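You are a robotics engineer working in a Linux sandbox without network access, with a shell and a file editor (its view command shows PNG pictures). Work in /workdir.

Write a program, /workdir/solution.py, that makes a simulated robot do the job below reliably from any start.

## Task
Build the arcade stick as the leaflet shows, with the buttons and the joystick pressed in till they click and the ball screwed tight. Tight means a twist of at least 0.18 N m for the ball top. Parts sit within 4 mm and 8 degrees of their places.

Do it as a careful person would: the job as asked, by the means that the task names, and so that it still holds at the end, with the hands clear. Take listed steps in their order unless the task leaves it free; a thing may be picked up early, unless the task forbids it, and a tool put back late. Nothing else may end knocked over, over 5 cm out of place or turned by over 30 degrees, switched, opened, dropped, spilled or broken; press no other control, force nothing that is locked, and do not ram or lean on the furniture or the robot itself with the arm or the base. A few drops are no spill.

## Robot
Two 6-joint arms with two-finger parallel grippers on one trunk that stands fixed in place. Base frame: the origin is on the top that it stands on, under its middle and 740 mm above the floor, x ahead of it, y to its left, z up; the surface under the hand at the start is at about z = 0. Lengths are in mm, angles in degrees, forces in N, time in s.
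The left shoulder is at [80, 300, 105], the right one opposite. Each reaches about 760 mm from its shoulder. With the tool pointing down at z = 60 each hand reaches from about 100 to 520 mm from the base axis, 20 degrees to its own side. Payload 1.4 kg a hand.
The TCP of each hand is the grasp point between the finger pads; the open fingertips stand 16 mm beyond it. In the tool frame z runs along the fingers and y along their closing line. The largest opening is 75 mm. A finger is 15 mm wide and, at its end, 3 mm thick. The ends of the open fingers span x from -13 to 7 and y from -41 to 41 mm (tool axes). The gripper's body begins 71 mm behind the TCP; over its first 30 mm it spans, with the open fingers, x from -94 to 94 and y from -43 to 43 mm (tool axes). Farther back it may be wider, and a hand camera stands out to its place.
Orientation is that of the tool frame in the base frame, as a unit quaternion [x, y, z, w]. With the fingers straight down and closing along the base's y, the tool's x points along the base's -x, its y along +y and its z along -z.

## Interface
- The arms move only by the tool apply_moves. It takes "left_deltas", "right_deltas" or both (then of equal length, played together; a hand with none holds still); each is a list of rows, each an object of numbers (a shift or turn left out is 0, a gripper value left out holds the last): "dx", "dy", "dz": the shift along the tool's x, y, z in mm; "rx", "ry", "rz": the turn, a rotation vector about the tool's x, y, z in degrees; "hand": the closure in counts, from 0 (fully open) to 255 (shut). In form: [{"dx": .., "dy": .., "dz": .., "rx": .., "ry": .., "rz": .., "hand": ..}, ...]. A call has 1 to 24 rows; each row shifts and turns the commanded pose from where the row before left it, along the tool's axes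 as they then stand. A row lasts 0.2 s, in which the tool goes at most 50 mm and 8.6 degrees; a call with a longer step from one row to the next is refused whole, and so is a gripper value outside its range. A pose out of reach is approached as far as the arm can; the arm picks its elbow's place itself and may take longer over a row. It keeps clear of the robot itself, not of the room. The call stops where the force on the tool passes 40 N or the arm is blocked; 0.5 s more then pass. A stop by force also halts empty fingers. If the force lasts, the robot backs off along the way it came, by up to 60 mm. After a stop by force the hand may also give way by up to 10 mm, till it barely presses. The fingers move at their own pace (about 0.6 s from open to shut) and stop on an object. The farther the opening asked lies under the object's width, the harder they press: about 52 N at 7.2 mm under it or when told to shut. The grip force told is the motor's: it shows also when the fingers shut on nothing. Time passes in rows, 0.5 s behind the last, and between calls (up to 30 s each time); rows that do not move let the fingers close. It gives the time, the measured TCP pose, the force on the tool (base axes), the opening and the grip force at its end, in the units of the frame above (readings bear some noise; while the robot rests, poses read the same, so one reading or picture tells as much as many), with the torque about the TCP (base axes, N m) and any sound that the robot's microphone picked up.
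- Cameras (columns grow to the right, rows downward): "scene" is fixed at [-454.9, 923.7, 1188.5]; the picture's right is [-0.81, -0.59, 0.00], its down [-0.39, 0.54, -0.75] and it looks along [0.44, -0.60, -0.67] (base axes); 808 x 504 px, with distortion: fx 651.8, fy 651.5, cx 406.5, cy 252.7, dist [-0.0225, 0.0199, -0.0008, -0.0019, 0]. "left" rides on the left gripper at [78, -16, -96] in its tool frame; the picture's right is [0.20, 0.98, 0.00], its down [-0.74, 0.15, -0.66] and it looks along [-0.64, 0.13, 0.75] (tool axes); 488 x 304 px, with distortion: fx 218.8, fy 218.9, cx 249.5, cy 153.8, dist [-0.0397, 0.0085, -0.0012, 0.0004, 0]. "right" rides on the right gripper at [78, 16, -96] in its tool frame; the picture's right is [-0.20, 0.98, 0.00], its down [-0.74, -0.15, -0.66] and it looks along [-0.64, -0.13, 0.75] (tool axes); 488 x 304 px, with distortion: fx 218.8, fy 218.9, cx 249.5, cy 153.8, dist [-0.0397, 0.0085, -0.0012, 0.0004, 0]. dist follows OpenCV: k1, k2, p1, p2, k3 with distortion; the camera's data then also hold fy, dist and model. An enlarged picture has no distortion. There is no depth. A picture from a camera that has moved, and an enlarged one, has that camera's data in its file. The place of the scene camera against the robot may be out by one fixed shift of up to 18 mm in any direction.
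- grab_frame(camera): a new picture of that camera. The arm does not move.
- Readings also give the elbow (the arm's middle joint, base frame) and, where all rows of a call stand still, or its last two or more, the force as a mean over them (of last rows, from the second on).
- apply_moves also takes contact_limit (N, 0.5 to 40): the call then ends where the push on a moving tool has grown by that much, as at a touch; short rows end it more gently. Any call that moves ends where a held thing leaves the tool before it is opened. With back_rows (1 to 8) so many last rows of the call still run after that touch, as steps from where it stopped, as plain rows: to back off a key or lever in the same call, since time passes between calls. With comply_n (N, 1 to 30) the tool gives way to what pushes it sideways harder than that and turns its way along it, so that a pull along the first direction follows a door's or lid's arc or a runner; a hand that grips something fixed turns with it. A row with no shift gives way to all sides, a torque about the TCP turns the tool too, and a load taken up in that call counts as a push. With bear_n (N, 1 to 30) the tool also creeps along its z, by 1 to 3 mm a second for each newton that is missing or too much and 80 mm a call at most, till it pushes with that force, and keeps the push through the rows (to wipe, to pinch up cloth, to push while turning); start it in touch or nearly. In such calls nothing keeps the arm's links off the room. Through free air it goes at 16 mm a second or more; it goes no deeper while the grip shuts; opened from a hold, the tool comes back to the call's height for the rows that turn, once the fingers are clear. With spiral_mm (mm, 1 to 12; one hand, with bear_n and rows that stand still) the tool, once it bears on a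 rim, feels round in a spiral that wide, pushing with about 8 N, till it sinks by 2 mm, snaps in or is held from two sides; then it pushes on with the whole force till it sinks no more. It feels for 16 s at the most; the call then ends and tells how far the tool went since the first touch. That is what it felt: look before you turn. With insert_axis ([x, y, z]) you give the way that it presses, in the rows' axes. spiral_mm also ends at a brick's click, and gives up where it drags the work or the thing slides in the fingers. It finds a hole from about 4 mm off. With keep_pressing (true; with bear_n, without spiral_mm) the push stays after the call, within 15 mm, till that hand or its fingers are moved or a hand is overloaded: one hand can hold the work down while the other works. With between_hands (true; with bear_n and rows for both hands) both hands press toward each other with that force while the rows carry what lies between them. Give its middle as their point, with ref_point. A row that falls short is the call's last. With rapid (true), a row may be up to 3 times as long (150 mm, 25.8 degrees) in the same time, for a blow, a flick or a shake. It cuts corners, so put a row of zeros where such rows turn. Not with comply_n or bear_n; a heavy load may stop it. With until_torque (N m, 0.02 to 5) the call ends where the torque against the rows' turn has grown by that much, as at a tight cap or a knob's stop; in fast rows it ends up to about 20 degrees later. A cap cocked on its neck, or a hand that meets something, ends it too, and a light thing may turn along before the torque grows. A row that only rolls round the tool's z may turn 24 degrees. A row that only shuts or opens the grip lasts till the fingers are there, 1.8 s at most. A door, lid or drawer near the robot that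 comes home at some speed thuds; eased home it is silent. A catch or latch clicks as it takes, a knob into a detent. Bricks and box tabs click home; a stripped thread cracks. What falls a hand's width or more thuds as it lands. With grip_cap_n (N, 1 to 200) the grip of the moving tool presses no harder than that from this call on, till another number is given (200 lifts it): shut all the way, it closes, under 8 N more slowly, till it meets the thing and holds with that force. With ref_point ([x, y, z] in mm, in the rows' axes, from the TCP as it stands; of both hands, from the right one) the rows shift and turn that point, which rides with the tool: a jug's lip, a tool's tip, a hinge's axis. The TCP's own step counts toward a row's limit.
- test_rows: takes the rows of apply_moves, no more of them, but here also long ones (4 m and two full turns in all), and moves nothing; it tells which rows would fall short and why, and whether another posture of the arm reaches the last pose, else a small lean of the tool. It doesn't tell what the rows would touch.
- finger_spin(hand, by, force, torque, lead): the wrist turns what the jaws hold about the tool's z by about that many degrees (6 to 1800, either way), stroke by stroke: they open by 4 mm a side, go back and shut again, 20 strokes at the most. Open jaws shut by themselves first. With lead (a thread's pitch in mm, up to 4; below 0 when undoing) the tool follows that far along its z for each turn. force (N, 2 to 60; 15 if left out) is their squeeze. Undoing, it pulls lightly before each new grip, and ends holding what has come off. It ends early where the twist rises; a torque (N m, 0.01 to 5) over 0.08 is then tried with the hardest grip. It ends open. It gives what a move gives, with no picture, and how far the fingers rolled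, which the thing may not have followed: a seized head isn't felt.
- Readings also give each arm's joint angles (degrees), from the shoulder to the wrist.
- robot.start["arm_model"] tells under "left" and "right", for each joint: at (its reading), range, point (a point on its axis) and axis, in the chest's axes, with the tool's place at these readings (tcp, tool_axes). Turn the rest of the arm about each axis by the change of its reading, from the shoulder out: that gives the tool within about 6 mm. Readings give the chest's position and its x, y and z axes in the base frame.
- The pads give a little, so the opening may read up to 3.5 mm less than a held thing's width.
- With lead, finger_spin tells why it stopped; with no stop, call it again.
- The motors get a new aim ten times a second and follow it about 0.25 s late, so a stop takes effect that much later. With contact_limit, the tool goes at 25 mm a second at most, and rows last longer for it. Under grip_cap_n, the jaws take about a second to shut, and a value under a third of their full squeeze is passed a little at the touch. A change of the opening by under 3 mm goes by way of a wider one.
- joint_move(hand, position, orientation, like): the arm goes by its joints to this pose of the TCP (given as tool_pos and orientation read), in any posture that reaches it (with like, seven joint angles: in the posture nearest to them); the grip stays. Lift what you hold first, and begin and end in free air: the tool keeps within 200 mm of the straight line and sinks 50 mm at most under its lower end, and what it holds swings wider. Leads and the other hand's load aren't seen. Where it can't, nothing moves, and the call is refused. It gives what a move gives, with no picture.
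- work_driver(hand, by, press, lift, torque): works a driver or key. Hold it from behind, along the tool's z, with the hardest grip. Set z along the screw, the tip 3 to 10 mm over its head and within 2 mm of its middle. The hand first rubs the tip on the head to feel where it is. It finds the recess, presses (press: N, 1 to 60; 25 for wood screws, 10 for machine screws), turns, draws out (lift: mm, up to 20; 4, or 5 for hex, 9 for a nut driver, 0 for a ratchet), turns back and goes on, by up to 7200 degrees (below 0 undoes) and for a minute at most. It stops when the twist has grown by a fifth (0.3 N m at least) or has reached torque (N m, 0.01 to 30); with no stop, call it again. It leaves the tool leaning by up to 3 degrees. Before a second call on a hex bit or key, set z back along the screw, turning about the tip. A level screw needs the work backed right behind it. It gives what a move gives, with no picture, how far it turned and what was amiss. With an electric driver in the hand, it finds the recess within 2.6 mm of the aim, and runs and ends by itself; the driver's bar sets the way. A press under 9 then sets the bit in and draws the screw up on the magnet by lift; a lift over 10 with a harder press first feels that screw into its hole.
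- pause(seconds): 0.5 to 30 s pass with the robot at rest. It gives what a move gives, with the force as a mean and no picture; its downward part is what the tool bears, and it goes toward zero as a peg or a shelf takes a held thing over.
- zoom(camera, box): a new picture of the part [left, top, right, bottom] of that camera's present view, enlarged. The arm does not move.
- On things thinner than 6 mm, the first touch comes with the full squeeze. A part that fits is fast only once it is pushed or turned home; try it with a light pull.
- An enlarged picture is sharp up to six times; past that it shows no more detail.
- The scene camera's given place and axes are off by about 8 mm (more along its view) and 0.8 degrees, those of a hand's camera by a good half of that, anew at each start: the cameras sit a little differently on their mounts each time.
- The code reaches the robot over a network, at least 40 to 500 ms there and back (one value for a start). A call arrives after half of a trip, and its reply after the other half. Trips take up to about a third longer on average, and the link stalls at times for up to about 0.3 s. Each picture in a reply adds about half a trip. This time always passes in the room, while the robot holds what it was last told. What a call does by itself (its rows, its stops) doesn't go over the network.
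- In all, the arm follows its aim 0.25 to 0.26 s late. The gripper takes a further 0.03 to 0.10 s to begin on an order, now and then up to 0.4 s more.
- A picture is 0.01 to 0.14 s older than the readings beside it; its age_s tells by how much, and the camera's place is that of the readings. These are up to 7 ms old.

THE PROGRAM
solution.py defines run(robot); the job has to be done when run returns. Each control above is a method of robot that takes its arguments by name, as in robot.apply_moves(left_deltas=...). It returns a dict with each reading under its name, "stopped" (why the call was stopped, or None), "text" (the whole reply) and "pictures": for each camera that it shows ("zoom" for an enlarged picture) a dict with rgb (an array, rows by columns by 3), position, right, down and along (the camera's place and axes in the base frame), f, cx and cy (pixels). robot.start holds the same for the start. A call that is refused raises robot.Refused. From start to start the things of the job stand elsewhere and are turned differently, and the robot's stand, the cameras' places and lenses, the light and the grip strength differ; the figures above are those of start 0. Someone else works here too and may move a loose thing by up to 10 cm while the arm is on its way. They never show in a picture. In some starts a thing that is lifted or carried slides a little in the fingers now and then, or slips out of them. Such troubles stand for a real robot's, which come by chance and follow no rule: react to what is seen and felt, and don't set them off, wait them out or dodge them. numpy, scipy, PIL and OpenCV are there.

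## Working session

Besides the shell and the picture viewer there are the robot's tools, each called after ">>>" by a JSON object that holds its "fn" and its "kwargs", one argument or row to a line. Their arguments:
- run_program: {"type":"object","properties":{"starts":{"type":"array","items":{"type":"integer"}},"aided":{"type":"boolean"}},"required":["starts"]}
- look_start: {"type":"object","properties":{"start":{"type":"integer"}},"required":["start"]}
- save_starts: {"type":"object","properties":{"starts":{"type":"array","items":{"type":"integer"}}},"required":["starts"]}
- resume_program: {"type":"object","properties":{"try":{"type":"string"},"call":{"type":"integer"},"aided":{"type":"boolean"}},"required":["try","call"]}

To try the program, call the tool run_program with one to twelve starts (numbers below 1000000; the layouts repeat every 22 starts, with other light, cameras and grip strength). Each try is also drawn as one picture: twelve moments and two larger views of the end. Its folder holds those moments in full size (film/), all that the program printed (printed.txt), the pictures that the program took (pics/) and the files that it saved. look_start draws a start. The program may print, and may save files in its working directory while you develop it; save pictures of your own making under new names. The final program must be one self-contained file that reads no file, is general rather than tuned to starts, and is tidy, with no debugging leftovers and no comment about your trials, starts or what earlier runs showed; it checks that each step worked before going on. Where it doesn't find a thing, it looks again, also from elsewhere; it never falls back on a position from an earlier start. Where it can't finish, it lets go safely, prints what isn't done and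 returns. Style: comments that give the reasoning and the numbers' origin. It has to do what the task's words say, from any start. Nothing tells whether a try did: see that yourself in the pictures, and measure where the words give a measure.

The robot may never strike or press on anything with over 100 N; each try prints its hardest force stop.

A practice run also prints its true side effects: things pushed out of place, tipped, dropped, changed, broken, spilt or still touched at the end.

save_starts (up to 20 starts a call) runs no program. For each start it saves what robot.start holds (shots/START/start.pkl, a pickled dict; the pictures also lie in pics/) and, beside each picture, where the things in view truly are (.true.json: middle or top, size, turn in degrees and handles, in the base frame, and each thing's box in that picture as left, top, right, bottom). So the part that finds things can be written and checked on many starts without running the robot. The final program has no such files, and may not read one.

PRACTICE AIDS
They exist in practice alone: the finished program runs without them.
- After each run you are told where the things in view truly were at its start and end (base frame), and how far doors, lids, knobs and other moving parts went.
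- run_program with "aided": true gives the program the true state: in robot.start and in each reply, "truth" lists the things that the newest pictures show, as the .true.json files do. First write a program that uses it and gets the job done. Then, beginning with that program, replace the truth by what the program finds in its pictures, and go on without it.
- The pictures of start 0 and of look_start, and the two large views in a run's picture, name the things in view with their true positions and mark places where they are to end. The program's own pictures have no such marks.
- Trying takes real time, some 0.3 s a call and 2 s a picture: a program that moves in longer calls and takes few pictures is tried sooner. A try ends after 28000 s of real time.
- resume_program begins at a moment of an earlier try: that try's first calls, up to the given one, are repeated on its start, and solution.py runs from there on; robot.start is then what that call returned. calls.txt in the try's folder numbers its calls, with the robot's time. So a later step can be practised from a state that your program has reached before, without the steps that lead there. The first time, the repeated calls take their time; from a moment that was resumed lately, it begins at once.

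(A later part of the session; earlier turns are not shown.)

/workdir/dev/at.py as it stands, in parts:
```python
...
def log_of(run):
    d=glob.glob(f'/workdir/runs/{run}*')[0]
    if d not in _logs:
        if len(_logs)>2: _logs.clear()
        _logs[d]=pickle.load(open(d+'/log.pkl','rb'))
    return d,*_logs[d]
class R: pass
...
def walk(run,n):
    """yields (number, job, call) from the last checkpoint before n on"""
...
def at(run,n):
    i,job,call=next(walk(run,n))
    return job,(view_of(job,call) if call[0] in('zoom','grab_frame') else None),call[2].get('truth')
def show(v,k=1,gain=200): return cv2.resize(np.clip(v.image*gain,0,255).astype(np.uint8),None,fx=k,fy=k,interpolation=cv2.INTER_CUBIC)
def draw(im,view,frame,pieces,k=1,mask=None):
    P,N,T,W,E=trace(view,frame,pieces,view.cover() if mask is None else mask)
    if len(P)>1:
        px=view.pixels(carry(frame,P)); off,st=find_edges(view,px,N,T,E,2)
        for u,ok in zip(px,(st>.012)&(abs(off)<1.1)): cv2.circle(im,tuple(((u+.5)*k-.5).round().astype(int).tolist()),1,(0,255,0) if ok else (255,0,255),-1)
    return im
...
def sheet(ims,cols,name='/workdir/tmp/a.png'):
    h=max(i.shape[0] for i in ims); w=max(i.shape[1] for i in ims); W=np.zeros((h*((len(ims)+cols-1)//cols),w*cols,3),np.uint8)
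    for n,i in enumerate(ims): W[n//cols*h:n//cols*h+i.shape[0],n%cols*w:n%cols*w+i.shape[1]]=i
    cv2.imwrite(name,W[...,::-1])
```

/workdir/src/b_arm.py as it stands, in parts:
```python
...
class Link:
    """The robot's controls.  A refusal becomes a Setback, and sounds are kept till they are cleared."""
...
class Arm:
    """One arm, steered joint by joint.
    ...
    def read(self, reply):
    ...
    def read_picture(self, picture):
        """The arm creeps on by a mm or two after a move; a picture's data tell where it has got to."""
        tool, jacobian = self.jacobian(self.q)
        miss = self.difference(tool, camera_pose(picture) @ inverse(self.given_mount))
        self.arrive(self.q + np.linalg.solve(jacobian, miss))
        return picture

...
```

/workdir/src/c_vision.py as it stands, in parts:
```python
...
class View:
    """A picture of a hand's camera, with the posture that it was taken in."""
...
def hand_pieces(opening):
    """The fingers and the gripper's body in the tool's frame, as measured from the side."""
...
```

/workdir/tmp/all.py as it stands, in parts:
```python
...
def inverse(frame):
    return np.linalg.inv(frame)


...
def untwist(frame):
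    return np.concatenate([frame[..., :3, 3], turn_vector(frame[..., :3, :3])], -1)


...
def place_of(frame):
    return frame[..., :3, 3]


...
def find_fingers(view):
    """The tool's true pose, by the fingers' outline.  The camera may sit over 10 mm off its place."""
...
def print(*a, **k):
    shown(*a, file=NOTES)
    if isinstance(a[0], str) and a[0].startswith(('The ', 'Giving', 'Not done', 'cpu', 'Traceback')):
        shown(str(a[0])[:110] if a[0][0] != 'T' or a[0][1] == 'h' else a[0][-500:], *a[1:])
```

>>> {"fn": "run_program", "kwargs": {
  "starts": [168,169,170,171,172,173,174,175,163,154,155,164],
  "aided": true
}}

```text
start 168: the program ran to its end; ended at 983 s after 564 calls; force stops 0; side effects: none; picture: runs/031_start168/film.png
truly, at the start (base frame, mm): arcade stick case middle [270.0, 23.0, 26.0], turned -90.0 degrees; shaft sleeve middle [267.0, 292.0, 16.0], turned -14.0 degrees; joystick unit middle [397.0, 231.0, 37.0], turned -40.0 degrees; ball top middle [120.0, 118.0, 16.0], turned -175.0 degrees; red arcade button middle [236.0, -189.0, 15.0], turned 78.0 degrees; yellow arcade button middle [268.0, -268.0, 15.0], turned -102.0 degrees; green arcade button middle [175.0, -222.0, 15.0], turned 161.0 degrees; blue arcade button middle [333.0, -257.0, 15.0], turned 173.0 degrees; green arcade button middle [262.0, -378.0, 15.0], turned -96.0 degrees; blue arcade button middle [495.0, -255.0, 15.0], turned 32.0 degrees; red arcade button middle [405.0, -179.0, 15.0], turned 106.0 degrees; yellow arcade button middle [296.0, -193.0, 15.0], turned -43.0 degrees; small orange button middle [530.0, 289.0, 15.0], turned 67.0 degrees; small purple button middle [413.0, -88.0, 15.0], turned -109.0 degrees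; boot stick middle [317.0, 369.0, 29.0], turned -90.0 degrees; memory module middle [317.0, 405.0, 28.0], turned -90.0 degrees
truly, at the end (base frame, mm): arcade stick case middle [270.0, 23.0, 26.0], turned -90.0 degrees; dust washer middle [260.0, 111.0, 55.0], turned 135.0 degrees; shaft sleeve middle [260.0, 111.0, 72.0], turned -68.0 degrees; joystick unit middle [260.0, 111.0, 61.0], turned -90.0 degrees; ball top middle [260.0, 111.0, 103.0], turned -167.0 degrees; red arcade button middle [266.0, 38.0, 45.0], turned 71.0 degrees; yellow arcade button middle [278.0, -4.0, 45.0], turned -27.0 degrees; green arcade button middle [279.0, -46.0, 45.0], turned -140.0 degrees; blue arcade button middle [267.0, -88.0, 45.0], turned -143.0 degrees; green arcade button middle [222.0, 38.0, 45.0], turned 1.0 degrees; blue arcade button middle [234.0, -4.0, 45.0], turned 167.0 degrees; red arcade button middle [235.0, -46.0, 45.0], turned 99.0 degrees; yellow arcade button middle [223.0, -88.0, 45.0], turned 9.0 degrees; small orange button middle [330.0, -4.0, 45.0], turned 14.0 degrees; small purple button middle [331.0, -46.0, 45.0], turned -87.0 degrees; network card middle [227.0, 416.0, 38.0], turned -90.0 degrees
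The arcade stick is built.
cpu 65

start 169: the program ran to its end; ended at 912 s after 497 calls; force stops 0; side effects: none; picture: runs/031_start169/film.png
truly, at the start (base frame, mm): arcade stick case middle [330.0, -40.0, 26.0], turned -90.0 degrees; dust washer middle [352.0, 139.0, 15.0], turned -89.0 degrees; shaft sleeve middle [125.0, 80.0, 16.0], turned -174.0 degrees; joystick unit middle [256.0, 204.0, 37.0], turned -158.0 degrees; ball top middle [418.0, 225.0, 16.0], turned -125.0 degrees; red arcade button middle [191.0, -107.0, 15.0], turned 82.0 degrees; yellow arcade button middle [187.0, 103.0, 15.0], turned 171.0 degrees; green arcade button middle [187.0, -362.0, 15.0], turned -82.0 degrees; blue arcade button middle [485.0, -239.0, 15.0], turned 114.0 degrees; green arcade button middle [155.0, -211.0, 15.0], turned 2.0 degrees; blue arcade button middle [409.0, -399.0, 15.0], turned -18.0 degrees; red arcade button middle [381.0, -269.0, 15.0], turned 130.0 degrees; yellow arcade button middle [257.0, -278.0, 15.0], turned 105.0 degrees; small orange button middle [418.0, 144.0, 15.0], turned -80.0 degrees; small purple button middle [459.0, -86.0, 15.0], turned 113.0 degrees; boot stick middle [367.0, 319.0, 29.0], turned -90.0 degrees
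truly, at the end (base frame, mm): arcade stick case middle [330.0, -40.0, 26.0], turned -90.0 degrees; dust washer middle [321.0, 48.0, 55.0], turned -126.0 degrees; shaft sleeve middle [320.0, 48.0, 72.0], turned -171.0 degrees; joystick unit middle [320.0, 48.0, 61.0], turned -90.0 degrees; ball top middle [320.0, 48.0, 103.0], turned -153.0 degrees; red arcade button middle [294.0, -109.0, 45.0], turned -9.0 degrees; yellow arcade button middle [282.0, -151.0, 45.0], turned -130.0 degrees; green arcade button middle [338.0, -109.0, 45.0], turned -44.0 degrees; blue arcade button middle [294.0, -67.0, 45.0], turned -102.0 degrees; green arcade button middle [282.0, -25.0, 45.0], turned -6.0 degrees; blue arcade button middle [326.0, -151.0, 45.0], turned -11.0 degrees; red arcade button middle [326.0, -25.0, 45.0], turned -109.0 degrees; yellow arcade button middle [338.0, -67.0, 45.0], turned -151.0 degrees; small orange button middle [390.0, -67.0, 45.0], turned 33.0 degrees; small purple button middle [390.0, -109.0, 45.0], turned 144.0 degrees; sound card middle [237.0, 366.0, 38.0], turned -90.0 degrees
The arcade stick is built.
cpu 44

start 170: the program ran to its end; ended at 956 s after 528 calls; force stops 0; side effects: none; picture: runs/031_start170/film.png
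truly, at the start (base frame, mm): arcade stick case middle [330.0, -40.0, 26.0], turned -90.0 degrees; dust washer middle [305.0, 144.0, 15.0], turned -121.0 degrees; shaft sleeve middle [459.0, 79.0, 16.0], turned 146.0 degrees; joystick unit middle [394.0, 193.0, 37.0], turned -179.0 degrees; ball top middle [170.0, 188.0, 16.0], turned -46.0 degrees; red arcade button middle [482.0, -89.0, 15.0], turned -73.0 degrees; yellow arcade button middle [389.0, -280.0, 15.0], turned -33.0 degrees; green arcade button middle [383.0, -351.0, 15.0], turned -119.0 degrees; blue arcade button middle [437.0, -225.0, 15.0], turned -90.0 degrees; green arcade button middle [202.0, -239.0, 15.0], turned 128.0 degrees; blue arcade button middle [386.0, -434.0, 15.0], turned 67.0 degrees; red arcade button middle [484.0, -24.0, 15.0], turned 92.0 degrees; yellow arcade button middle [115.0, -37.0, 15.0], turned 5.0 degrees; small orange button middle [193.0, -44.0, 15.0], turned 8.0 degrees; small purple button middle [495.0, 205.0, 15.0], turned -169.0 degrees; boot stick middle [367.0, 319.0, 29.0], turned -90.0 degrees
truly, at the end (base frame, mm): arcade stick case middle [330.0, -40.0, 26.0], turned -90.0 degrees; dust washer middle [320.0, 48.0, 55.0], turned -135.0 degrees; shaft sleeve middle [320.0, 48.0, 72.0], turned 115.0 degrees; joystick unit middle [320.0, 48.0, 61.0], turned -180.0 degrees; ball top middle [320.0, 48.0, 103.0], turned -126.0 degrees; red arcade button middle [326.0, -25.0, 45.0], turned -28.0 degrees; yellow arcade button middle [282.0, -151.0, 45.0], turned -4.0 degrees; green arcade button middle [282.0, -25.0, 45.0], turned -81.0 degrees; blue arcade button middle [326.0, -151.0, 45.0], turned -23.0 degrees; green arcade button middle [338.0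, -109.0, 45.0], turned -179.0 degrees; blue arcade button middle [294.0, -67.0, 45.0], turned 90.0 degrees; red arcade button middle [294.0, -109.0, 45.0], turned 137.0 degrees; yellow arcade button middle [338.0, -67.0, 45.0], turned -93.0 degrees; small orange button middle [390.0, -67.0, 45.0], turned 172.0 degrees; small purple button middle [390.0, -109.0, 45.0], turned 169.0 degrees; sound card middle [237.0, 366.0, 38.0], turned -90.0 degrees
The arcade stick is built.
cpu 45

start 171: the program ran to its end; ended at 996 s after 456 calls; force stops 0; side effects: none; picture: runs/031_start171/film.png
truly, at the start (base frame, mm): arcade stick case middle [326.0, -242.0, 26.0], turned -90.0 degrees; dust washer middle [322.0, -26.0, 15.0], turned -90.0 degrees; shaft sleeve middle [467.0, -309.0, 16.0], turned 120.0 degrees; joystick unit middle [162.0, -14.0, 37.0], turned -26.0 degrees; ball top middle [238.0, 58.0, 16.0], turned -16.0 degrees; red arcade button middle [457.0, -507.0, 15.0], turned -36.0 degrees; yellow arcade button middle [298.0, -427.0, 15.0], turned 70.0 degrees; green arcade button middle [460.0, -161.0, 15.0], turned 65.0 degrees; blue arcade button middle [303.0, -489.0, 15.0], turned -23.0 degrees; green arcade button middle [154.0, -448.0, 15.0], turned -103.0 degrees; blue arcade button middle [373.0, -431.0, 15.0], turned 35.0 degrees; red arcade button middle [265.0, -587.0, 15.0], turned -92.0 degrees; yellow arcade button middle [138.0, -515.0, 15.0], turned -49.0 degrees; small orange button middle [394.0, -34.0, 15.0], turned -123.0 degrees; small purple button middle [144.0, -161.0, 15.0], turned -93.0 degrees; memory module middle [367.0, 195.0, 28.0], turned -90.0 degrees
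truly, at the end (base frame, mm): arcade stick case middle [326.0, -242.0, 26.0], turned -90.0 degrees; dust washer middle [316.0, -154.0, 55.0], turned 137.0 degrees; shaft sleeve middle [316.0, -154.0, 72.0], turned 85.0 degrees; joystick unit middle [316.0, -154.0, 61.0], turned -90.0 degrees; ball top middle [316.0, -154.0, 103.0], turned -79.0 degrees; red arcade button middle [322.0, -227.0, 45.0], turned -109.0 degrees; yellow arcade button middle [279.0, -353.0, 45.0], turned 154.0 degrees; green arcade button middle [278.0, -227.0, 45.0], turned 150.0 degrees; blue arcade button middle [323.0, -353.0, 45.0], turned 55.0 degrees; green arcade button middle [334.0, -311.0, 45.0], turned -64.0 degrees; blue arcade button middle [290.0, -269.0, 45.0], turned 77.0 degrees; red arcade button middle [290.0, -311.0, 45.0], turned -68.0 degrees; yellow arcade button middle [334.0, -269.0, 45.0], turned -47.0 degrees; small orange button middle [386.0, -269.0, 45.0], turned 133.0 degrees; small purple button middle [386.0, -311.0, 45.0], turned -77.0 degrees; mainboard test rig middle [330.0, 370.0, 26.0], turned -90.0 degrees
The arcade stick is built.
cpu 45

start 172: the program ran to its end; ended at 1191 s after 689 calls; force stops 0; side effects: none; picture: runs/031_start172/film.png
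truly, at the start (base frame, mm): arcade stick case middle [330.0, -440.0, 26.0], turned -90.0 degrees; dust washer middle [428.0, -225.0, 15.0], turned -92.0 degrees; shaft sleeve middle [499.0, -214.0, 16.0], turned -120.0 degrees; joystick unit middle [144.0, -137.0, 37.0], turned -8.0 degrees; ball top middle [167.0, -378.0, 16.0], turned -160.0 degrees; red arcade button middle [114.0, -556.0, 15.0], turned 162.0 degrees; yellow arcade button middle [190.0, -436.0, 15.0], turned -175.0 degrees; green arcade button middle [194.0, -791.0, 15.0], turned 138.0 degrees; blue arcade button middle [500.0, -724.0, 15.0], turned 96.0 degrees; green arcade button middle [479.0, -613.0, 15.0], turned -71.0 degrees; blue arcade button middle [102.0, -641.0, 15.0], turned 138.0 degrees; red arcade button middle [253.0, -627.0, 15.0], turned 24.0 degrees; yellow arcade button middle [343.0, -633.0, 15.0], turned 1.0 degrees; small orange button middle [457.0, -317.0, 15.0], turned 160.0 degrees; small purple button middle [461.0, -493.0, 15.0], turned -126.0 degrees; processor cooler middle [355.0, 335.0, 21.0], turned -90.0 degrees
truly, at the end (base frame, mm): arcade stick case middle [330.0, -440.0, 26.0], turned -90.0 degrees; dust washer middle [320.0, -352.0, 55.0], turned -11.0 degrees; shaft sleeve middle [320.0, -352.0, 72.0], turned -14.0 degrees; joystick unit middle [320.0, -352.0, 61.0], turned -90.0 degrees; ball top middle [320.0, -352.0, 103.0], turned -121.0 degrees; red arcade button middle [326.0, -425.0, 45.0], turned -139.0 degrees; yellow arcade button middle [338.0, -467.0, 45.0], turned -78.0 degrees; green arcade button middle [338.0, -509.0, 45.0], turned 146.0 degrees; blue arcade button middle [294.0, -467.0, 45.0], turned 96.0 degrees; green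 arcade button middle [282.0, -425.0, 45.0], turned -124.0 degrees; blue arcade button middle [326.0, -551.0, 45.0], turned -131.0 degrees; red arcade button middle [294.0, -509.0, 45.0], turned 70.0 degrees; yellow arcade button middle [282.0, -551.0, 45.0], turned 92.0 degrees; small orange button middle [390.0, -467.0, 45.0], turned 138.0 degrees; small purple button middle [390.0, -509.0, 45.0], turned -133.0 degrees; processor cooler middle [355.0, 335.0, 21.0], turned -90.0 degrees
The joystick: it was not found.
The joystick: it is not in its seat.
The arcade stick is built.
cpu 105

start 173: the program ran to its end; ended at 1329 s after 676 calls; force stops 0; side effects: none; picture: runs/031_start173/film.png
truly, at the start (base frame, mm): arcade stick case middle [331.0, -52.0, 26.0], turned -89.0 degrees; dust washer middle [220.0, 139.0, 15.0], turned -95.0 degrees; shaft sleeve middle [169.0, -37.0, 16.0], turned 162.0 degrees; joystick unit middle [104.0, 72.0, 37.0], turned -56.0 degrees; ball top middle [196.0, 218.0, 16.0], turned -85.0 degrees; red arcade button middle [214.0, -322.0, 15.0], turned -15.0 degrees; yellow arcade button middle [111.0, -165.0, 15.0], turned -83.0 degrees; green arcade button middle [375.0, -311.0, 15.0], turned -117.0 degrees; blue arcade button middle [469.0, -28.0, 15.0], turned 61.0 degrees; green arcade button middle [302.0, -279.0, 15.0], turned 111.0 degrees; blue arcade button middle [466.0, -252.0, 15.0], turned 21.0 degrees; red arcade button middle [470.0, -157.0, 15.0], turned 43.0 degrees; yellow arcade button middle [111.0, -38.0, 15.0], turned 148.0 degrees; small orange button middle [203.0, -83.0, 15.0], turned 174.0 degrees; small purple button middle [576.0, 242.0, 15.0], turned 24.0 degrees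; boot stick middle [367.0, 319.0, 29.0], turned -90.0 degrees
truly, at the end (base frame, mm): arcade stick case middle [331.0, -52.0, 26.0], turned -89.0 degrees; dust washer middle [319.0, 36.0, 55.0], turned -131.0 degrees; shaft sleeve middle [319.0, 36.0, 72.0], turned -167.0 degrees; joystick unit middle [319.0, 36.0, 61.0], turned -88.0 degrees; ball top middle [196.0, 218.0, 16.0], turned -85.0 degrees; red arcade button middle [327.0, -37.0, 45.0], turned -6.0 degrees; yellow arcade button middle [340.0, -78.0, 45.0], turned -134.0 degrees; green arcade button middle [283.0, -38.0, 45.0], turned -116.0 degrees; blue arcade button middle [296.0, -80.0, 45.0], turned 108.0 degrees; green arcade button middle [341.0, -120.0, 45.0], turned 172.0 degrees; blue arcade button middle [330.0, -163.0, 45.0], turned 127.0 degrees; red arcade button middle [297.0, -122.0, 45.0], turned 157.0 degrees; yellow arcade button middle [286.0, -164.0, 45.0], turned 89.0 degrees; small orange button middle [392.0, -77.0, 45.0], turned 169.0 degrees; small purple button middle [393.0, -119.0, 45.0], turned 4.0 degrees; sound card middle [237.0, 366.0, 38.0], turned -90.0 degrees
The purple button: the case does not show.
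The purple button: the case does not show.
The dust washer: the hand has met something on its way down.
The ball top: the hand has met something on its way down.
The ball top: the hand has met something on its way down.
The ball top: the case is not where it was.
The ball top: the hand has met something on its way down.
The ball top: the hand has met something on its way down.
The ball top: the hand has met something on its way down.
The ball top: the hand has met something on its way down.
The ball top: the hand has met something on its way down.
Giving up: the ball top could not be fitted.
Not done: ball top
cpu 175

start 174: the program ran to its end; ended at 1023 s after 636 calls; force stops 0; side effects: none; picture: runs/031_start174/film.png
truly, at the start (base frame, mm): arcade stick case middle [337.0, -145.0, 26.0], turned -88.0 degrees; dust washer middle [304.0, 72.0, 15.0], turned -63.0 degrees; shaft sleeve middle [359.0, 44.0, 16.0], turned -146.0 degrees; joystick unit middle [86.0, -79.0, 37.0], turned 17.0 degrees; ball top middle [391.0, 110.0, 16.0], turned 108.0 degrees; red arcade button middle [483.0, -265.0, 15.0], turned -77.0 degrees; yellow arcade button middle [235.0, -356.0, 15.0], turned -116.0 degrees; green arcade button middle [304.0, -362.0, 15.0], turned -18.0 degrees; blue arcade button middle [399.0, -336.0, 15.0], turned 88.0 degrees; green arcade button middle [198.0, -185.0, 15.0], turned 141.0 degrees; blue arcade button middle [579.0, -357.0, 15.0], turned 57.0 degrees; red arcade button middle [522.0, -385.0, 15.0], turned -179.0 degrees; yellow arcade button middle [271.0, -484.0, 15.0], turned 81.0 degrees; small orange button middle [194.0, -15.0, 15.0], turned -153.0 degrees; small purple button middle [171.0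, 153.0, 15.0], turned 69.0 degrees; memory module middle [367.0, 295.0, 28.0], turned -90.0 degrees
truly, at the end (base frame, mm): arcade stick case middle [337.0, -145.0, 26.0], turned -88.0 degrees; dust washer middle [324.0, -57.0, 55.0], turned -136.0 degrees; shaft sleeve middle [323.0, -57.0, 72.0], turned -140.0 degrees; joystick unit middle [323.0, -57.0, 61.0], turned -87.0 degrees; ball top middle [323.0, -57.0, 103.0], turned -166.0 degrees; red arcade button middle [332.0, -130.0, 45.0], turned 22.0 degrees; yellow arcade button middle [294.0, -258.0, 45.0], turned -54.0 degrees; green arcade button middle [348.0, -213.0, 45.0], turned 36.0 degrees; blue arcade button middle [338.0, -256.0, 45.0], turned 157.0 degrees; green arcade button middle [288.0, -132.0, 45.0], turned -179.0 degrees; blue arcade button middle [302.0, -173.0, 45.0], turned 89.0 degrees; red arcade button middle [304.0, -215.0, 45.0], turned -19.0 degrees; yellow arcade button middle [346.0, -171.0, 45.0], turned 104.0 degrees; small orange button middle [398.0, -169.0, 45.0], turned 156.0 degrees; small purple button middle [400.0, -211.0, 45.0], turned 80.0 degrees; sound card middle [237.0, 266.0, 38.0], turned -90.0 degrees
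The arcade stick is built.
cpu 49

start 175: the program ran to its end; ended at 1020 s after 498 calls; force stops 0; side effects: none; picture: runs/031_start175/film.png
truly, at the start (base frame, mm): arcade stick case middle [287.0, 14.0, 26.0], turned 6.0 degrees; dust washer middle [344.0, 172.0, 15.0], turned -79.0 degrees; shaft sleeve middle [503.0, 277.0, 16.0], turned 27.0 degrees; joystick unit middle [298.0, 246.0, 37.0], turned -6.0 degrees; ball top middle [66.0, 144.0, 16.0], turned 12.0 degrees; red arcade button middle [279.0, -228.0, 15.0], turned 105.0 degrees; yellow arcade button middle [17.0, -166.0, 15.0], turned -28.0 degrees; green arcade button middle [396.0, -144.0, 15.0], turned 53.0 degrees; blue arcade button middle [375.0, -405.0, 15.0], turned -101.0 degrees; green arcade button middle [473.0, -265.0, 15.0], turned -163.0 degrees; blue arcade button middle [294.0, -417.0, 15.0], turned 163.0 degrees; red arcade button middle [193.0, -148.0, 15.0], turned 143.0 degrees; yellow arcade button middle [481.0, -17.0, 15.0], turned 88.0 degrees; small orange button middle [365.0, 250.0, 15.0], turned -152.0 degrees; small purple button middle [473.0, 179.0, 15.0], turned 120.0 degrees; boot stick middle [367.0, 319.0, 29.0], turned -90.0 degrees
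truly, at the end (base frame, mm): arcade stick case middle [287.0, 14.0, 26.0], turned 6.0 degrees; dust washer middle [200.0, -5.0, 55.0], turned -125.0 degrees; shaft sleeve middle [200.0, -4.0, 72.0], turned 43.0 degrees; joystick unit middle [200.0, -5.0, 61.0], turned 6.0 degrees; ball top middle [200.0, -5.0, 103.0], turned 56.0 degrees; red arcade button middle [272.0, 9.0, 45.0], turned 73.0 degrees; yellow arcade button middle [313.0, 25.0, 45.0], turned 45.0 degrees; green arcade button middle [354.0, 29.0, 45.0], turned -115.0 degrees; blue arcade button middle [317.0, -19.0, 45.0], turned -148.0 degrees; green arcade button middle [276.0, -35.0, 45.0], turned -51.0 degrees; blue arcade button middle [397.0, 21.0, 45.0], turned 72.0 degrees; red arcade button middle [359.0, -15.0, 45.0], turned 88.0 degrees; yellow arcade button middle [402.0, -22.0, 45.0], turned 93.0 degrees; small orange button middle [307.0, 77.0, 45.0], turned 175.0 degrees; small purple button middle [349.0, 81.0, 45.0], turned -107.0 degrees; sound card middle [237.0, 366.0, 38.0], turned -90.0 degrees
The arcade stick is built.
cpu 42

start 163: the program ran to its end; ended at 933 s after 523 calls; force stops 0; side effects: none; picture: runs/031_start163/film.png
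truly, at the start (base frame, mm): arcade stick case middle [281.0, -290.0, 26.0], turned -1.0 degrees; dust washer middle [341.0, -48.0, 15.0], turned -77.0 degrees; shaft sleeve middle [243.0, -41.0, 16.0], turned 132.0 degrees; joystick unit middle [464.0, -139.0, 37.0], turned 144.0 degrees; ball top middle [254.0, -129.0, 16.0], turned 116.0 degrees; red arcade button middle [112.0, -510.0, 15.0], turned -175.0 degrees; yellow arcade button middle [177.0, -491.0, 15.0], turned -4.0 degrees; green arcade button middle [464.0, -380.0, 15.0], turned 111.0 degrees; blue arcade button middle [380.0, -425.0, 15.0], turned 47.0 degrees; green arcade button middle [577.0, -493.0, 15.0], turned 52.0 degrees; blue arcade button middle [303.0, -470.0, 15.0], turned -66.0 degrees; red arcade button middle [374.0, -496.0, 15.0], turned -28.0 degrees; yellow arcade button middle [270.0, -569.0, 15.0], turned 140.0 degrees; small orange button middle [403.0, -34.0, 15.0], turned -56.0 degrees; small purple button middle [247.0, 22.0, 15.0], turned 33.0 degrees; memory module middle [367.0, 195.0, 28.0], turned -90.0 degrees
truly, at the end (base frame, mm): arcade stick case middle [281.0, -290.0, 26.0], turned -1.0 degrees; dust washer middle [193.0, -299.0, 55.0], turned 163.0 degrees; shaft sleeve middle [193.0, -299.0, 72.0], turned 56.0 degrees; joystick unit middle [193.0, -299.0, 61.0], turned 0.0 degrees; ball top middle [193.0, -299.0, 103.0], turned 26.0 degrees; red arcade button middle [266.0, -294.0, 45.0], turned -174.0 degrees; yellow arcade button middle [308.0, -283.0, 45.0], turned 33.0 degrees; green arcade button middle [350.0, -283.0, 45.0], turned 177.0 degrees; blue arcade button middle [307.0, -327.0, 45.0], turned 145.0 degrees; green arcade button middle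 [265.0, -338.0, 45.0], turned -54.0 degrees; blue arcade button middle [392.0, -296.0, 45.0], turned -36.0 degrees; red arcade button middle [349.0, -327.0, 45.0], turned 2.0 degrees; yellow arcade button middle [391.0, -340.0, 45.0], turned 131.0 degrees; small orange button middle [309.0, -231.0, 45.0], turned -19.0 degrees; small purple button middle [351.0, -231.0, 45.0], turned -20.0 degrees; mainboard test rig middle [330.0, 370.0, 26.0], turned -90.0 degrees
The arcade stick is built.
cpu 50

start 154: the program ran to its end; ended at 956 s after 557 calls; force stops 1, the hardest at 40 N; side effects: none; picture: runs/031_start154/film.png
truly, at the start (base frame, mm): arcade stick case middle [324.0, -23.0, 26.0], turned -91.0 degrees; dust washer middle [312.0, 155.0, 15.0], turned -88.0 degrees; shaft sleeve middle [74.0, 100.0, 16.0], turned -1.0 degrees; joystick unit middle [342.0, 240.0, 37.0], turned 146.0 degrees; ball top middle [476.0, 164.0, 16.0], turned -176.0 degrees; red arcade button middle [216.0, -325.0, 15.0], turned 105.0 degrees; yellow arcade button middle [325.0, -408.0, 15.0], turned -10.0 degrees; green arcade button middle [187.0, -183.0, 15.0], turned 138.0 degrees; blue arcade button middle [329.0, -251.0, 15.0], turned -27.0 degrees; green arcade button middle [383.0, -389.0, 15.0], turned 73.0 degrees; blue arcade button middle [270.0, -330.0, 15.0], turned 99.0 degrees; red arcade button middle [478.0, -247.0, 15.0], turned 75.0 degrees; yellow arcade button middle [187.0, 58.0, 15.0], turned 104.0 degrees; small orange button middle [135.0, 259.0, 15.0], turned 76.0 degrees; small purple button middle [448.0, -163.0, 15.0], turned 109.0 degrees; boot stick middle [367.0, 319.0, 29.0], turned -90.0 degrees
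truly, at the end (base frame, mm): arcade stick case middle [324.0, -23.0, 26.0], turned -91.0 degrees; dust washer middle [315.0, 65.0, 55.0], turned -112.0 degrees; shaft sleeve middle [316.0, 64.0, 72.0], turned 29.0 degrees; joystick unit middle [316.0, 65.0, 61.0], turned 179.0 degrees; ball top middle [316.0, 65.0, 103.0], turned 126.0 degrees; red arcade button middle [321.0, -8.0, 45.0], turned 119.0 degrees; yellow arcade button middle [332.0, -50.0, 45.0], turned 47.0 degrees; green arcade button middle [277.0, -7.0, 45.0], turned 127.0 degrees; blue arcade button middle [288.0, -50.0, 45.0], turned 23.0 degrees; green arcade button middle [331.0, -92.0, 45.0], turned 108.0 degrees; blue arcade button middle [318.0, -134.0, 45.0], turned 148.0 degrees; red arcade button middle [287.0, -92.0, 45.0], turned -174.0 degrees; yellow arcade button middle [274.0, -133.0, 45.0], turned 4.0 degrees; small orange button middle [384.0, -51.0, 45.0], turned -91.0 degrees; small purple button middle [383.0, -93.0, 45.0], turned 115.0 degrees; sound card middle [237.0, 366.0, 38.0], turned -90.0 degrees
The ball top: the left arm was stopped: stopped (left hand): the force on the tool passed its limit at 40 N (t
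The arcade stick is built.
cpu 54

start 155: the program ran to its end; ended at 958 s after 528 calls; force stops 0; side effects: none; picture: runs/031_start155/film.png
truly, at the start (base frame, mm): arcade stick case middle [325.0, -27.0, 26.0], turned -89.0 degrees; dust washer middle [271.0, 185.0, 15.0], turned -100.0 degrees; shaft sleeve middle [202.0, -115.0, 16.0], turned -12.0 degrees; joystick unit middle [464.0, 199.0, 37.0], turned -131.0 degrees; ball top middle [113.0, 170.0, 16.0], turned 3.0 degrees; red arcade button middle [477.0, -5.0, 15.0], turned -49.0 degrees; yellow arcade button middle [264.0, -240.0, 15.0], turned 35.0 degrees; green arcade button middle [323.0, -270.0, 15.0], turned 97.0 degrees; blue arcade button middle [471.0, -268.0, 15.0], turned 3.0 degrees; green arcade button middle [206.0, -342.0, 15.0], turned -6.0 degrees; blue arcade button middle [413.0, -243.0, 15.0], turned 156.0 degrees; red arcade button middle [479.0, -126.0, 15.0], turned 96.0 degrees; yellow arcade button middle [426.0, -356.0, 15.0], turned -169.0 degrees; small orange button middle [145.0, -28.0, 15.0], turned 26.0 degrees; small purple button middle [488.0, 67.0, 15.0], turned -170.0 degrees; boot stick middle [367.0, 319.0, 29.0], turned -90.0 degrees
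truly, at the end (base frame, mm): arcade stick case middle [326.0, -27.0, 26.0], turned -89.0 degrees; dust washer middle [314.0, 62.0, 55.0], turned -107.0 degrees; shaft sleeve middle [314.0, 61.0, 72.0], turned -115.0 degrees; joystick unit middle [314.0, 61.0, 61.0], turned -179.0 degrees; ball top middle [314.0, 61.0, 103.0], turned 65.0 degrees; red arcade button middle [321.0, -12.0, 45.0], turned 177.0 degrees; yellow arcade button middle [334.0, -53.0, 45.0], turned 147.0 degrees; green arcade button middle [335.0, -95.0, 45.0], turned 135.0 degrees; blue arcade button middle [290.0, -54.0, 45.0], turned -33.0 degrees; green arcade button middle [277.0, -12.0, 45.0], turned -30.0 degrees; blue arcade button middle [323.0, -138.0, 45.0], turned -151.0 degrees; red arcade button middle [291.0, -96.0, 45.0], turned -146.0 degrees; yellow arcade button middle [279.0, -138.0, 45.0], turned -139.0 degrees; small orange button middle [386.0, -53.0, 45.0], turned 79.0 degrees; small purple button middle [387.0, -95.0, 45.0], turned -177.0 degrees; sound card middle [237.0, 366.0, 38.0], turned -90.0 degrees
The arcade stick is built.
cpu 63

start 164: the program ran to its end; ended at 1137 s after 518 calls; force stops 0; side effects: none; picture: runs/031_start164/film.png
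truly, at the start (base frame, mm): arcade stick case middle [330.0, -40.0, 26.0], turned -90.0 degrees; dust washer middle [313.0, 148.0, 15.0], turned -117.0 degrees; shaft sleeve middle [453.0, -82.0, 16.0], turned -132.0 degrees; joystick unit middle [430.0, 232.0, 37.0], turned -152.0 degrees; ball top middle [468.0, 143.0, 16.0], turned 179.0 degrees; red arcade button middle [202.0, -343.0, 15.0], turned -96.0 degrees; yellow arcade button middle [233.0, 155.0, 15.0], turned 115.0 degrees; green arcade button middle [287.0, -401.0, 15.0], turned 122.0 degrees; blue arcade button middle [306.0, -235.0, 15.0], turned 2.0 degrees; green arcade button middle [219.0, -222.0, 15.0], turned 24.0 degrees; blue arcade button middle [389.0, -233.0, 15.0], turned 174.0 degrees; red arcade button middle [366.0, -334.0, 15.0], turned -113.0 degrees; yellow arcade button middle [469.0, -370.0, 15.0], turned -135.0 degrees; small orange button middle [132.0, -83.0, 15.0], turned 34.0 degrees; small purple button middle [466.0, -14.0, 15.0], turned 133.0 degrees; boot stick middle [367.0, 319.0, 29.0], turned -90.0 degrees
truly, at the end (base frame, mm): arcade stick case middle [330.0, -40.0, 26.0], turned -90.0 degrees; dust washer middle [320.0, 48.0, 55.0], turned -118.0 degrees; shaft sleeve middle [320.0, 48.0, 72.0], turned -78.0 degrees; joystick unit middle [320.0, 48.0, 61.0], turned 180.0 degrees; ball top middle [320.0, 48.0, 103.0], turned -11.0 degrees; red arcade button middle [326.0, -25.0, 45.0], turned -89.0 degrees; yellow arcade button middle [282.0, -151.0, 45.0], turned 82.0 degrees; green arcade button middle [338.0, -109.0, 45.0], turned 167.0 degrees; blue arcade button middle [326.0, -151.0, 45.0], turned 60.0 degrees; green arcade button middle [282.0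, -25.0, 45.0], turned 82.0 degrees; blue arcade button middle [294.0, -67.0, 45.0], turned -89.0 degrees; red arcade button middle [294.0, -109.0, 45.0], turned -69.0 degrees; yellow arcade button middle [338.0, -67.0, 45.0], turned -83.0 degrees; small orange button middle [390.0, -67.0, 45.0], turned -109.0 degrees; small purple button middle [390.0, -109.0, 45.0], turned 146.0 degrees; sound card middle [237.0, 366.0, 38.0], turned -90.0 degrees
The arcade stick is built.
cpu 46
```

```bash
cd /workdir; f=runs/031_start173/notes.txt; head -3 $f | cut -c1-200; grep -n -B7 "case does not show" $f | cut -c1-140 | head -24; echo ....; grep -n -B4 "met something\|not where" $f | cut -c1-140 | head -50
```

```text
  89.6 [37] misfits [0.3 0.6 0.3 0.4 1.2 0.6 2.2 5.2 4.7 2.3 3.8 6.  0.4] 13 [np.float64(0.5538461538461539), np.float64(0.8888888888888888)]
 162.7 [66] misfits [0.3 0.4 0.3 0.4 0.3 0.3 1.1 8.4 9.8 0.8 3.3 6.4 0.2] 26 [np.float64(0.5538461538461539), np.float64(0.8888888888888888)]
 238.9 [97] misfits [0.1 0.7 0.6 0.4 0.4 0.4 8.4 1.9 1.9 6.3 5.1 0.4 0.4] 39 [np.float64(0.5538461538461539), np.float64(0.8888888888888888)]
40- 312.4 [128] --- purple button left 10.0 True [590.5 243.3  15. ] pitch 26 tilt 0
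41- 324.2 [132] seen [-0.3 10.1 -0.5] [ 0.5  0.1 -0.5] 2.3 0.91
42- 332.6 [135] gripped [ 0.   1.6 -1.9  0.4  0.1  0.1] 24.9 F [ 0.7 -0.8  3.5]
43- 341.2 [138] held 0.94 n 29 [ 0.9 -4.6  2.5 -1.5  0.5 -0.6]
44-dev: case moved [ 5.9  7.3  0.   0.   0.  -0. ] 0.8958139534883721 297
45- 341.2 [138] case [ 7.4 -5.6  6.  -0.2 -0.2 -0. ] F [ 4.  -4.6  0.6]
46- 343.6 [140] held 0.98 n 52 [-1.1  1.   0.4  3.1  2.5  0.1]
47:The purple button: the case does not show.
--
52- 357.2 [145] case [-9.5 -5.9  6.2 -0.2 -0.2 -0.1] F [ 3.8 -4.7  1. ]
53- 359.6 [147] held 0.98 n 51 [-0.5  2.   0.7  3.3  0.9 -0.1]
54- 359.6 [147] case [-1.3  0.1  4.4 -0.2 -0.2 -0.1] F [-0.8  2.5  0.1]
55- 359.6 [147] seen [-2.1  3.2 25.8 -0.4  3.5  0.2] F [-0.8  2.5  0.1]
56- 364.5 [151] trimmed [ 0.1  0.7 27.  -1.2  2.6 -0.3] F [-0.2  0.3 -0.2]
57- 366.7 [153] sunk [ 0.5  1.1 21.3 -1.4  2.9 -0.3] F [-1.8  2.3  3.5]
58- 371.5 [157] held 0.96 n 48 [-0.3  0.9  0.4  1.3  0.6 -0.2]
59:The purple button: the case does not show.
....
267- 994.9 [493] pressed [-0.1 -0.9 -2.3  0.   0.   0. ] 8 F [-0.6 -0.1  8.8]
268- 998.8 [495] --- dust washer left 5.1 True [224.6 132.4  15. ] pitch 6 tilt 0
269-dev: case moved [ 7.1 -1.4  0.   0.   0.   0. ] 0.6774193548387096 84
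270-1008.3 [499] seen [-0.5  0.3 -1.1] [ 0.1 -0.6 -1.1] 2.3 0.89
271:The dust washer: the hand has met something on its way down.
--
311-1171.5 [612] case [ 0.3 -2.   0.2 -0.1  0.  -0.2] F [-2.5  2.4 -1.7]
312-1171.5 [612] seated 0.92 n 54 [ 0.2  0.  -0.1 -0.1  0.2 -0. ] [0.84, 0.73, 0.59] 0.25
313-1171.5 [612] --- ball top left 0.7 True [203.5 226.8  16. ] pitch 0 tilt 0
314-1175.5 [615] seen [ 4.7 -2.9 -3.1] [ 1.1  0.3 -3.1] 2.3 0.7
315:The ball top: the hand has met something on its way down.
316-1181.2 [617] SETBACK
317-1184.0 [618] --- ball top left 0.8 True [207.2 223.6  16. ] pitch 0 tilt 0
318-1189.7 [621] seen [-7.2 -9.5 -3.1] [ 0.3 -1.2 -3.1] 2.3 0.85
319:The ball top: the hand has met something on its way down.
320-1195.2 [623] SETBACK
321-1199.2 [624] --- ball top left 1.0 True [199.6 215.3  16. ] pitch 0 tilt 0
322-1207.5 [628] not as known
323-1207.5 [628] --- ball top left 1.4 True [203.7 229.9  16. ] pitch 6 tilt 0
324:The ball top: the case is not where it was.
325-1218.4 [631] SETBACK
326-1226.8 [634] --- ball top left 3.1 True [203.7 229.9  16. ] pitch 4 tilt 0
327-1233.2 [637] seen [-1.4  2.  -2.6] [-0.   0.9 -2.6] 2.3 0.84
328:The ball top: the hand has met something on its way down.
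--
330-1242.7 [640] --- ball top left 3.4 True [202.3 231.   16. ] pitch 19 tilt 0
331-dev: gone ball top [202.3 231.   16. ] 0.11904761904761904
332-1248.8 [643] seen [  0.6 -10.   -6.3] [ 1.1 -0.1 -6.3] 0.3 0.79
333-dev: short 12.4 [ 3.8 -0.7 16.4] [ 0.1  1.7  1.2 -3.   0.1 -0.1]
334:The ball top: the hand has met something on its way down.
335-1254.5 [645] SETBACK
336-1258.5 [646] --- ball top left 6.4 True [201.7 221.1  16. ] pitch 12 tilt 0
337-1263.0 [649] seen [ 7.9  8.7 -0.4] [ 0.  -0.  -0.4] 2.2 0.9
338:The ball top: the hand has met something on its way down.
--
342-1280.8 [656] not as known
343-1280.8 [656] --- ball top left 8.5 True [197.4 219.1  16. ] pitch 28 tilt 0
344-1291.6 [661] seen [ 5.6  5.1 -6.4] [ 0.2  0.5 -6.4] 0.4 0.8
345-dev: short 12.3 [ 4.8  5.7 13.5] [ 0.6  1.4  1.4 -3.2  0.4  0.1]
346:The ball top: the hand has met something on its way down.
--
350-1309.3 [668] --- ball top left 6.0 True [200.3 207.9  16. ] pitch 19 tilt 0
351-dev: gone ball top [200.3 207.9  16. ] 0.14285714285714285
352-1313.7 [671] seen [ 1.7 10.7 -6.3] [ 0.9 -0.  -6.3] 0.3 0.78
353-dev: short 12.4 [ 1.6 -4.2 15.8] [ 0.1  1.6  1.5 -3.2  0.2 -0.1]
354:The ball top: the hand has met something on its way down.
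```

```bash
cd /workdir; grep -n -B12 -A8 "^The ball top" runs/031_start154/notes.txt | cut -c1-170; echo; grep -n "joystick" runs/031_start172/notes.txt | cut -c1-140 | head -20; grep -c search runs/031*/notes.txt
```

```text
199- 593.5 [377] seated 0.92 n 55 [ 0.1 -0.5 -0.2  0.3  0.7  0. ] [0.86, 0.75, 0.62] 0.17
200- 593.5 [377] --- ball top left 1.4 True [483.3 153.8  16. ] pitch 6 tilt 0
201- 598.5 [380] seen [ 0.1  0.3 -1.8] [ 0.5 -0.6 -1.8] 2.3 0.87
202- 605.7 [383] gripped [ 1.3  0.6  0.2  0.1 -0.1 -0.2] 33.0 F [-0.5 -0.1  3.4]
203- 610.5 [385] held 1.00 n 31 [ 1.2 -0.2 -0.2  0.  -0.   0. ]
204- 610.5 [385] case [-1.3  0.1  0.2  0.1 -0.2  0.2] F [-2.3  2.  -1. ]
205- 612.4 [387] held 0.91 n 50 [-0.6  0.3  0.8  0.  -0.  -0. ]
206- 612.4 [387] case [-0.5  1.   0.2  0.2 -0.3  0.2] F [ 2.9 -2.1  1.5]
207- 612.4 [387] seen [-1.7  0.7 18.   0.1  0.5 -0. ] F [ 2.9 -2.1  1.5]
208- 622.0 [397] trimmed [ 0.4 -1.6 16.2 -0.   0.   0.1] F [ 0.6 -0.5  0.1]
209- 625.8 [401] tap [ 2.7 -0.3 -7.   1.5  1.2  0.2] [3.5 0. ] F [-0.6  0.6  2.7]
210-   [408] joint_move: stopped (left hand): the force on the tool passed its limit at 40 N (the readings are from after the stop); the commanded pose is now the measure
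211:The ball top: the left arm was stopped: stopped (left hand): the force on the tool passed its limit at 40 N (the readings are from after the stop); the commanded pose
212- 632.7 [408] SETBACK
213- 638.7 [412] held 1.00 n 31 [-0.  -0.2 -0.4 -0.  -0.   0. ]
214- 638.7 [412] case [-1.1  1.   0.9  0.   0.1 -0.1] F [ 2.4 -1.9  1.8]
215- 640.7 [414] held 0.78 n 42 [ 0.1  0.3  0.3 -0.  -0.   0. ]
216- 640.7 [414] case [ 0.3  1.7  0.9 -0.1  0.1  0.2] F [ 1.9 -1.3  1.2]
217- 640.7 [414] seen [-1.5  0.4 16.6  0.3  0.1 -0.3] F [ 1.9 -1.3  1.2]
218- 644.7 [418] trimmed [ 0.3 -0.7 14.   0.4  0.2 -0.4] F [-1.1  1.  -0.5]
219- 652.3 [426] tap [ 2.7  0.1 -3.5  1.7  0.2 -0.4] [3.5 0. ] F [-1.8  1.5  3.7]

180:The joystick: it was not found.
185:The joystick: it is not in its seat.
207: 664.0 [370] --- joystick right 0.5 True [ 145.6 -136.9   36.5] pitch 0 tilt 0
runs/031_start154/notes.txt:4
runs/031_start155/notes.txt:8
runs/031_start163/notes.txt:0
runs/031_start164/notes.txt:1
runs/031_start168/notes.txt:8
runs/031_start169/notes.txt:0
runs/031_start170/notes.txt:0
runs/031_start171/notes.txt:1
runs/031_start172/notes.txt:50
runs/031_start173/notes.txt:36
runs/031_start174/notes.txt:1
runs/031_start175/notes.txt:0
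```

```bash
cd /workdir; cat > tmp/q4.py <<'E'
exec(open('/workdir/dev/at.py').read())
for i,job,(n,k,r) in walk('031_start154',388):
    a=job.arm
    if n!='pause' or i>399: print(i,n,'tool',place_of(a.tool).round(1),'q',np.degrees(a.q).round(1),'F',a.force,r.get('time_s'), np.round(k.get('position',0),1))
    if i>=409: break
ims=[]
for run in ('031_start173',):
    d,start,calls=log_of(run)
    r=R(); r.start=start; r.Refused=Exception
    for n,side in enumerate(('left','right')):
        arm=Arm(Link(r),side); p=calls[n][2]['pictures']['zoom']
        v=View(arm.read_picture(dict(p,rgb=cv2.imdecode(p['rgb'],1))),arm)
        f=find_fingers(v); print(side,f.support,untwist(inverse(v.tool)@f.pose)*[1,1,1,57,57,57])
        ims.append(draw(show(v,2),v,f.pose,hand_pieces(v.opening),2,np.zeros(v.size[::-1],np.uint8)))
sheet(ims,2)
E
python3 tmp/q4.py; grep -h misfits runs/03[01]*/notes.txt | sed 's/.*\] [0-9]* \[//; s/np.float64//g' | awk -F'[(,)]' '{printf "%.2f/%.2f ",$2,$5}'
```

```text
388 joint_move tool [317.5  58.8 125.7] q [40.6 22.8 76.5 77.8 89.   3.8] F [0.  0.2 0.4] 613.4 [318.8  72.9 117.7]
390 joint_move tool [318.4  58.7 124.4] q [40.5 23.1 76.5 77.7 89.   3.8] F [-1.   0.3 -0.3] 615.3 [314.4  74.9 118.1]
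392 joint_move tool [318.3  58.8 124.5] q [40.5 23.1 76.5 77.7 89.   3.8] F [0.1 0.5 0. ] 617.1 [314.1  75.4 126.3]
394 joint_move tool [318.2  58.8 124.5] q [40.5 23.1 76.5 77.7 89.   3.8] F [ 1.5 -0.4 -0.6] 619.0 [314.   75.4 126.6]
396 joint_move tool [318.2  58.9 124.5] q [40.5 23.1 76.5 77.7 89.   3.8] F [ 1.  -0.5  0. ] 620.9 [313.9  75.4 126.6]
398 joint_move tool [319.4  59.2 124.3] q [40.5 23.1 76.5 77.5 89.4  3.8] F [ 1.3 -0.2 -0.8] 622.8 [321.8  73.2 125.5]
400 joint_move tool [320.3  58.9 114.6] q [40.5 24.8 76.4 77.6 89.4  3.8] F [-1.4  0.6  1. ] 624.7 [319.6  73.2 104. ]
401 pause tool [320.   58.9 112.3] q [40.4 25.2 76.4 77.7 89.2  3.8] F [-0.58  0.58  2.67] 625.8 0
402 joint_move tool [319.3  58.9 112.9] q [40.3 25.  76.6 77.7 88.9  3.7] F [ 3.  -2.9 -5.8] 626.6 [311.9  74.2 132. ]
403 pause tool [318.2  59.  125.8] q [40.4 22.7 76.6 77.8 88.8  3.8] F [ 1.03 -1.24 -0.3 ] 627.7 0
404 joint_move tool [318.   59.5 125.3] q [40.4 22.9 76.5 78.  88.8  3.7] F [-1.5  1.6 -0.5] 628.5 [312.5  73.8 119.3]
405 pause tool [318.   59.2 124.8] q [40.4 23.1 76.4 78.  88.8  3.8] F [-0.7   0.51  0.11] 629.6 0
406 joint_move tool [317.1  59.5 124.8] q [40.3 23.1 76.5 78.1 88.6  3.7] F [-1.1  1.1 -1. ] 630.4 [312.2  74.  126.9]
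407 pause tool [316.9  59.7 124.8] q [40.3 23.  76.5 78.2 88.5  3.7] F [ 0.47  0.   -0.14] 631.5 0
408 joint_move tool [317.1  59.6 116.4] q [40.4 24.6 76.3 78.4 88.7  3.8] F [-0.3  0.   2.2] 632.7 [315.7  73.5 101.6]
409 joint_move tool [317.1  59.7 116.5] q [40.4 24.6 76.3 78.4 88.7  3.8] F [ 0.6 -0.6  0.1] 633.5 [315.4  73.7 118.5]
left 0.5538461538461539 [-9.05  0.96  3.2  -0.8  -0.82  0.77]
right 0.8888888888888888 [-6.77 -1.54  5.27 -0.21 -0.18 -0.05]
0.88/0.84 0.87/0.88 0.87/0.85 0.87/0.90 0.83/0.86 0.86/0.93 0.90/0.87 0.89/0.89 0.89/0.87 0.85/0.86 0.88/0.88 0.84/0.88 0.87/0.85 0.89/0.88 0.88/0.88 0.83/0.85 0.89/0.88 0.85/0.88 0.88/0.87 0.90/0.83 0.87/0.82 0.55/0.89 0.55/0.89 0.55/0.89 0.87/0.84 0.87/0.89 
```

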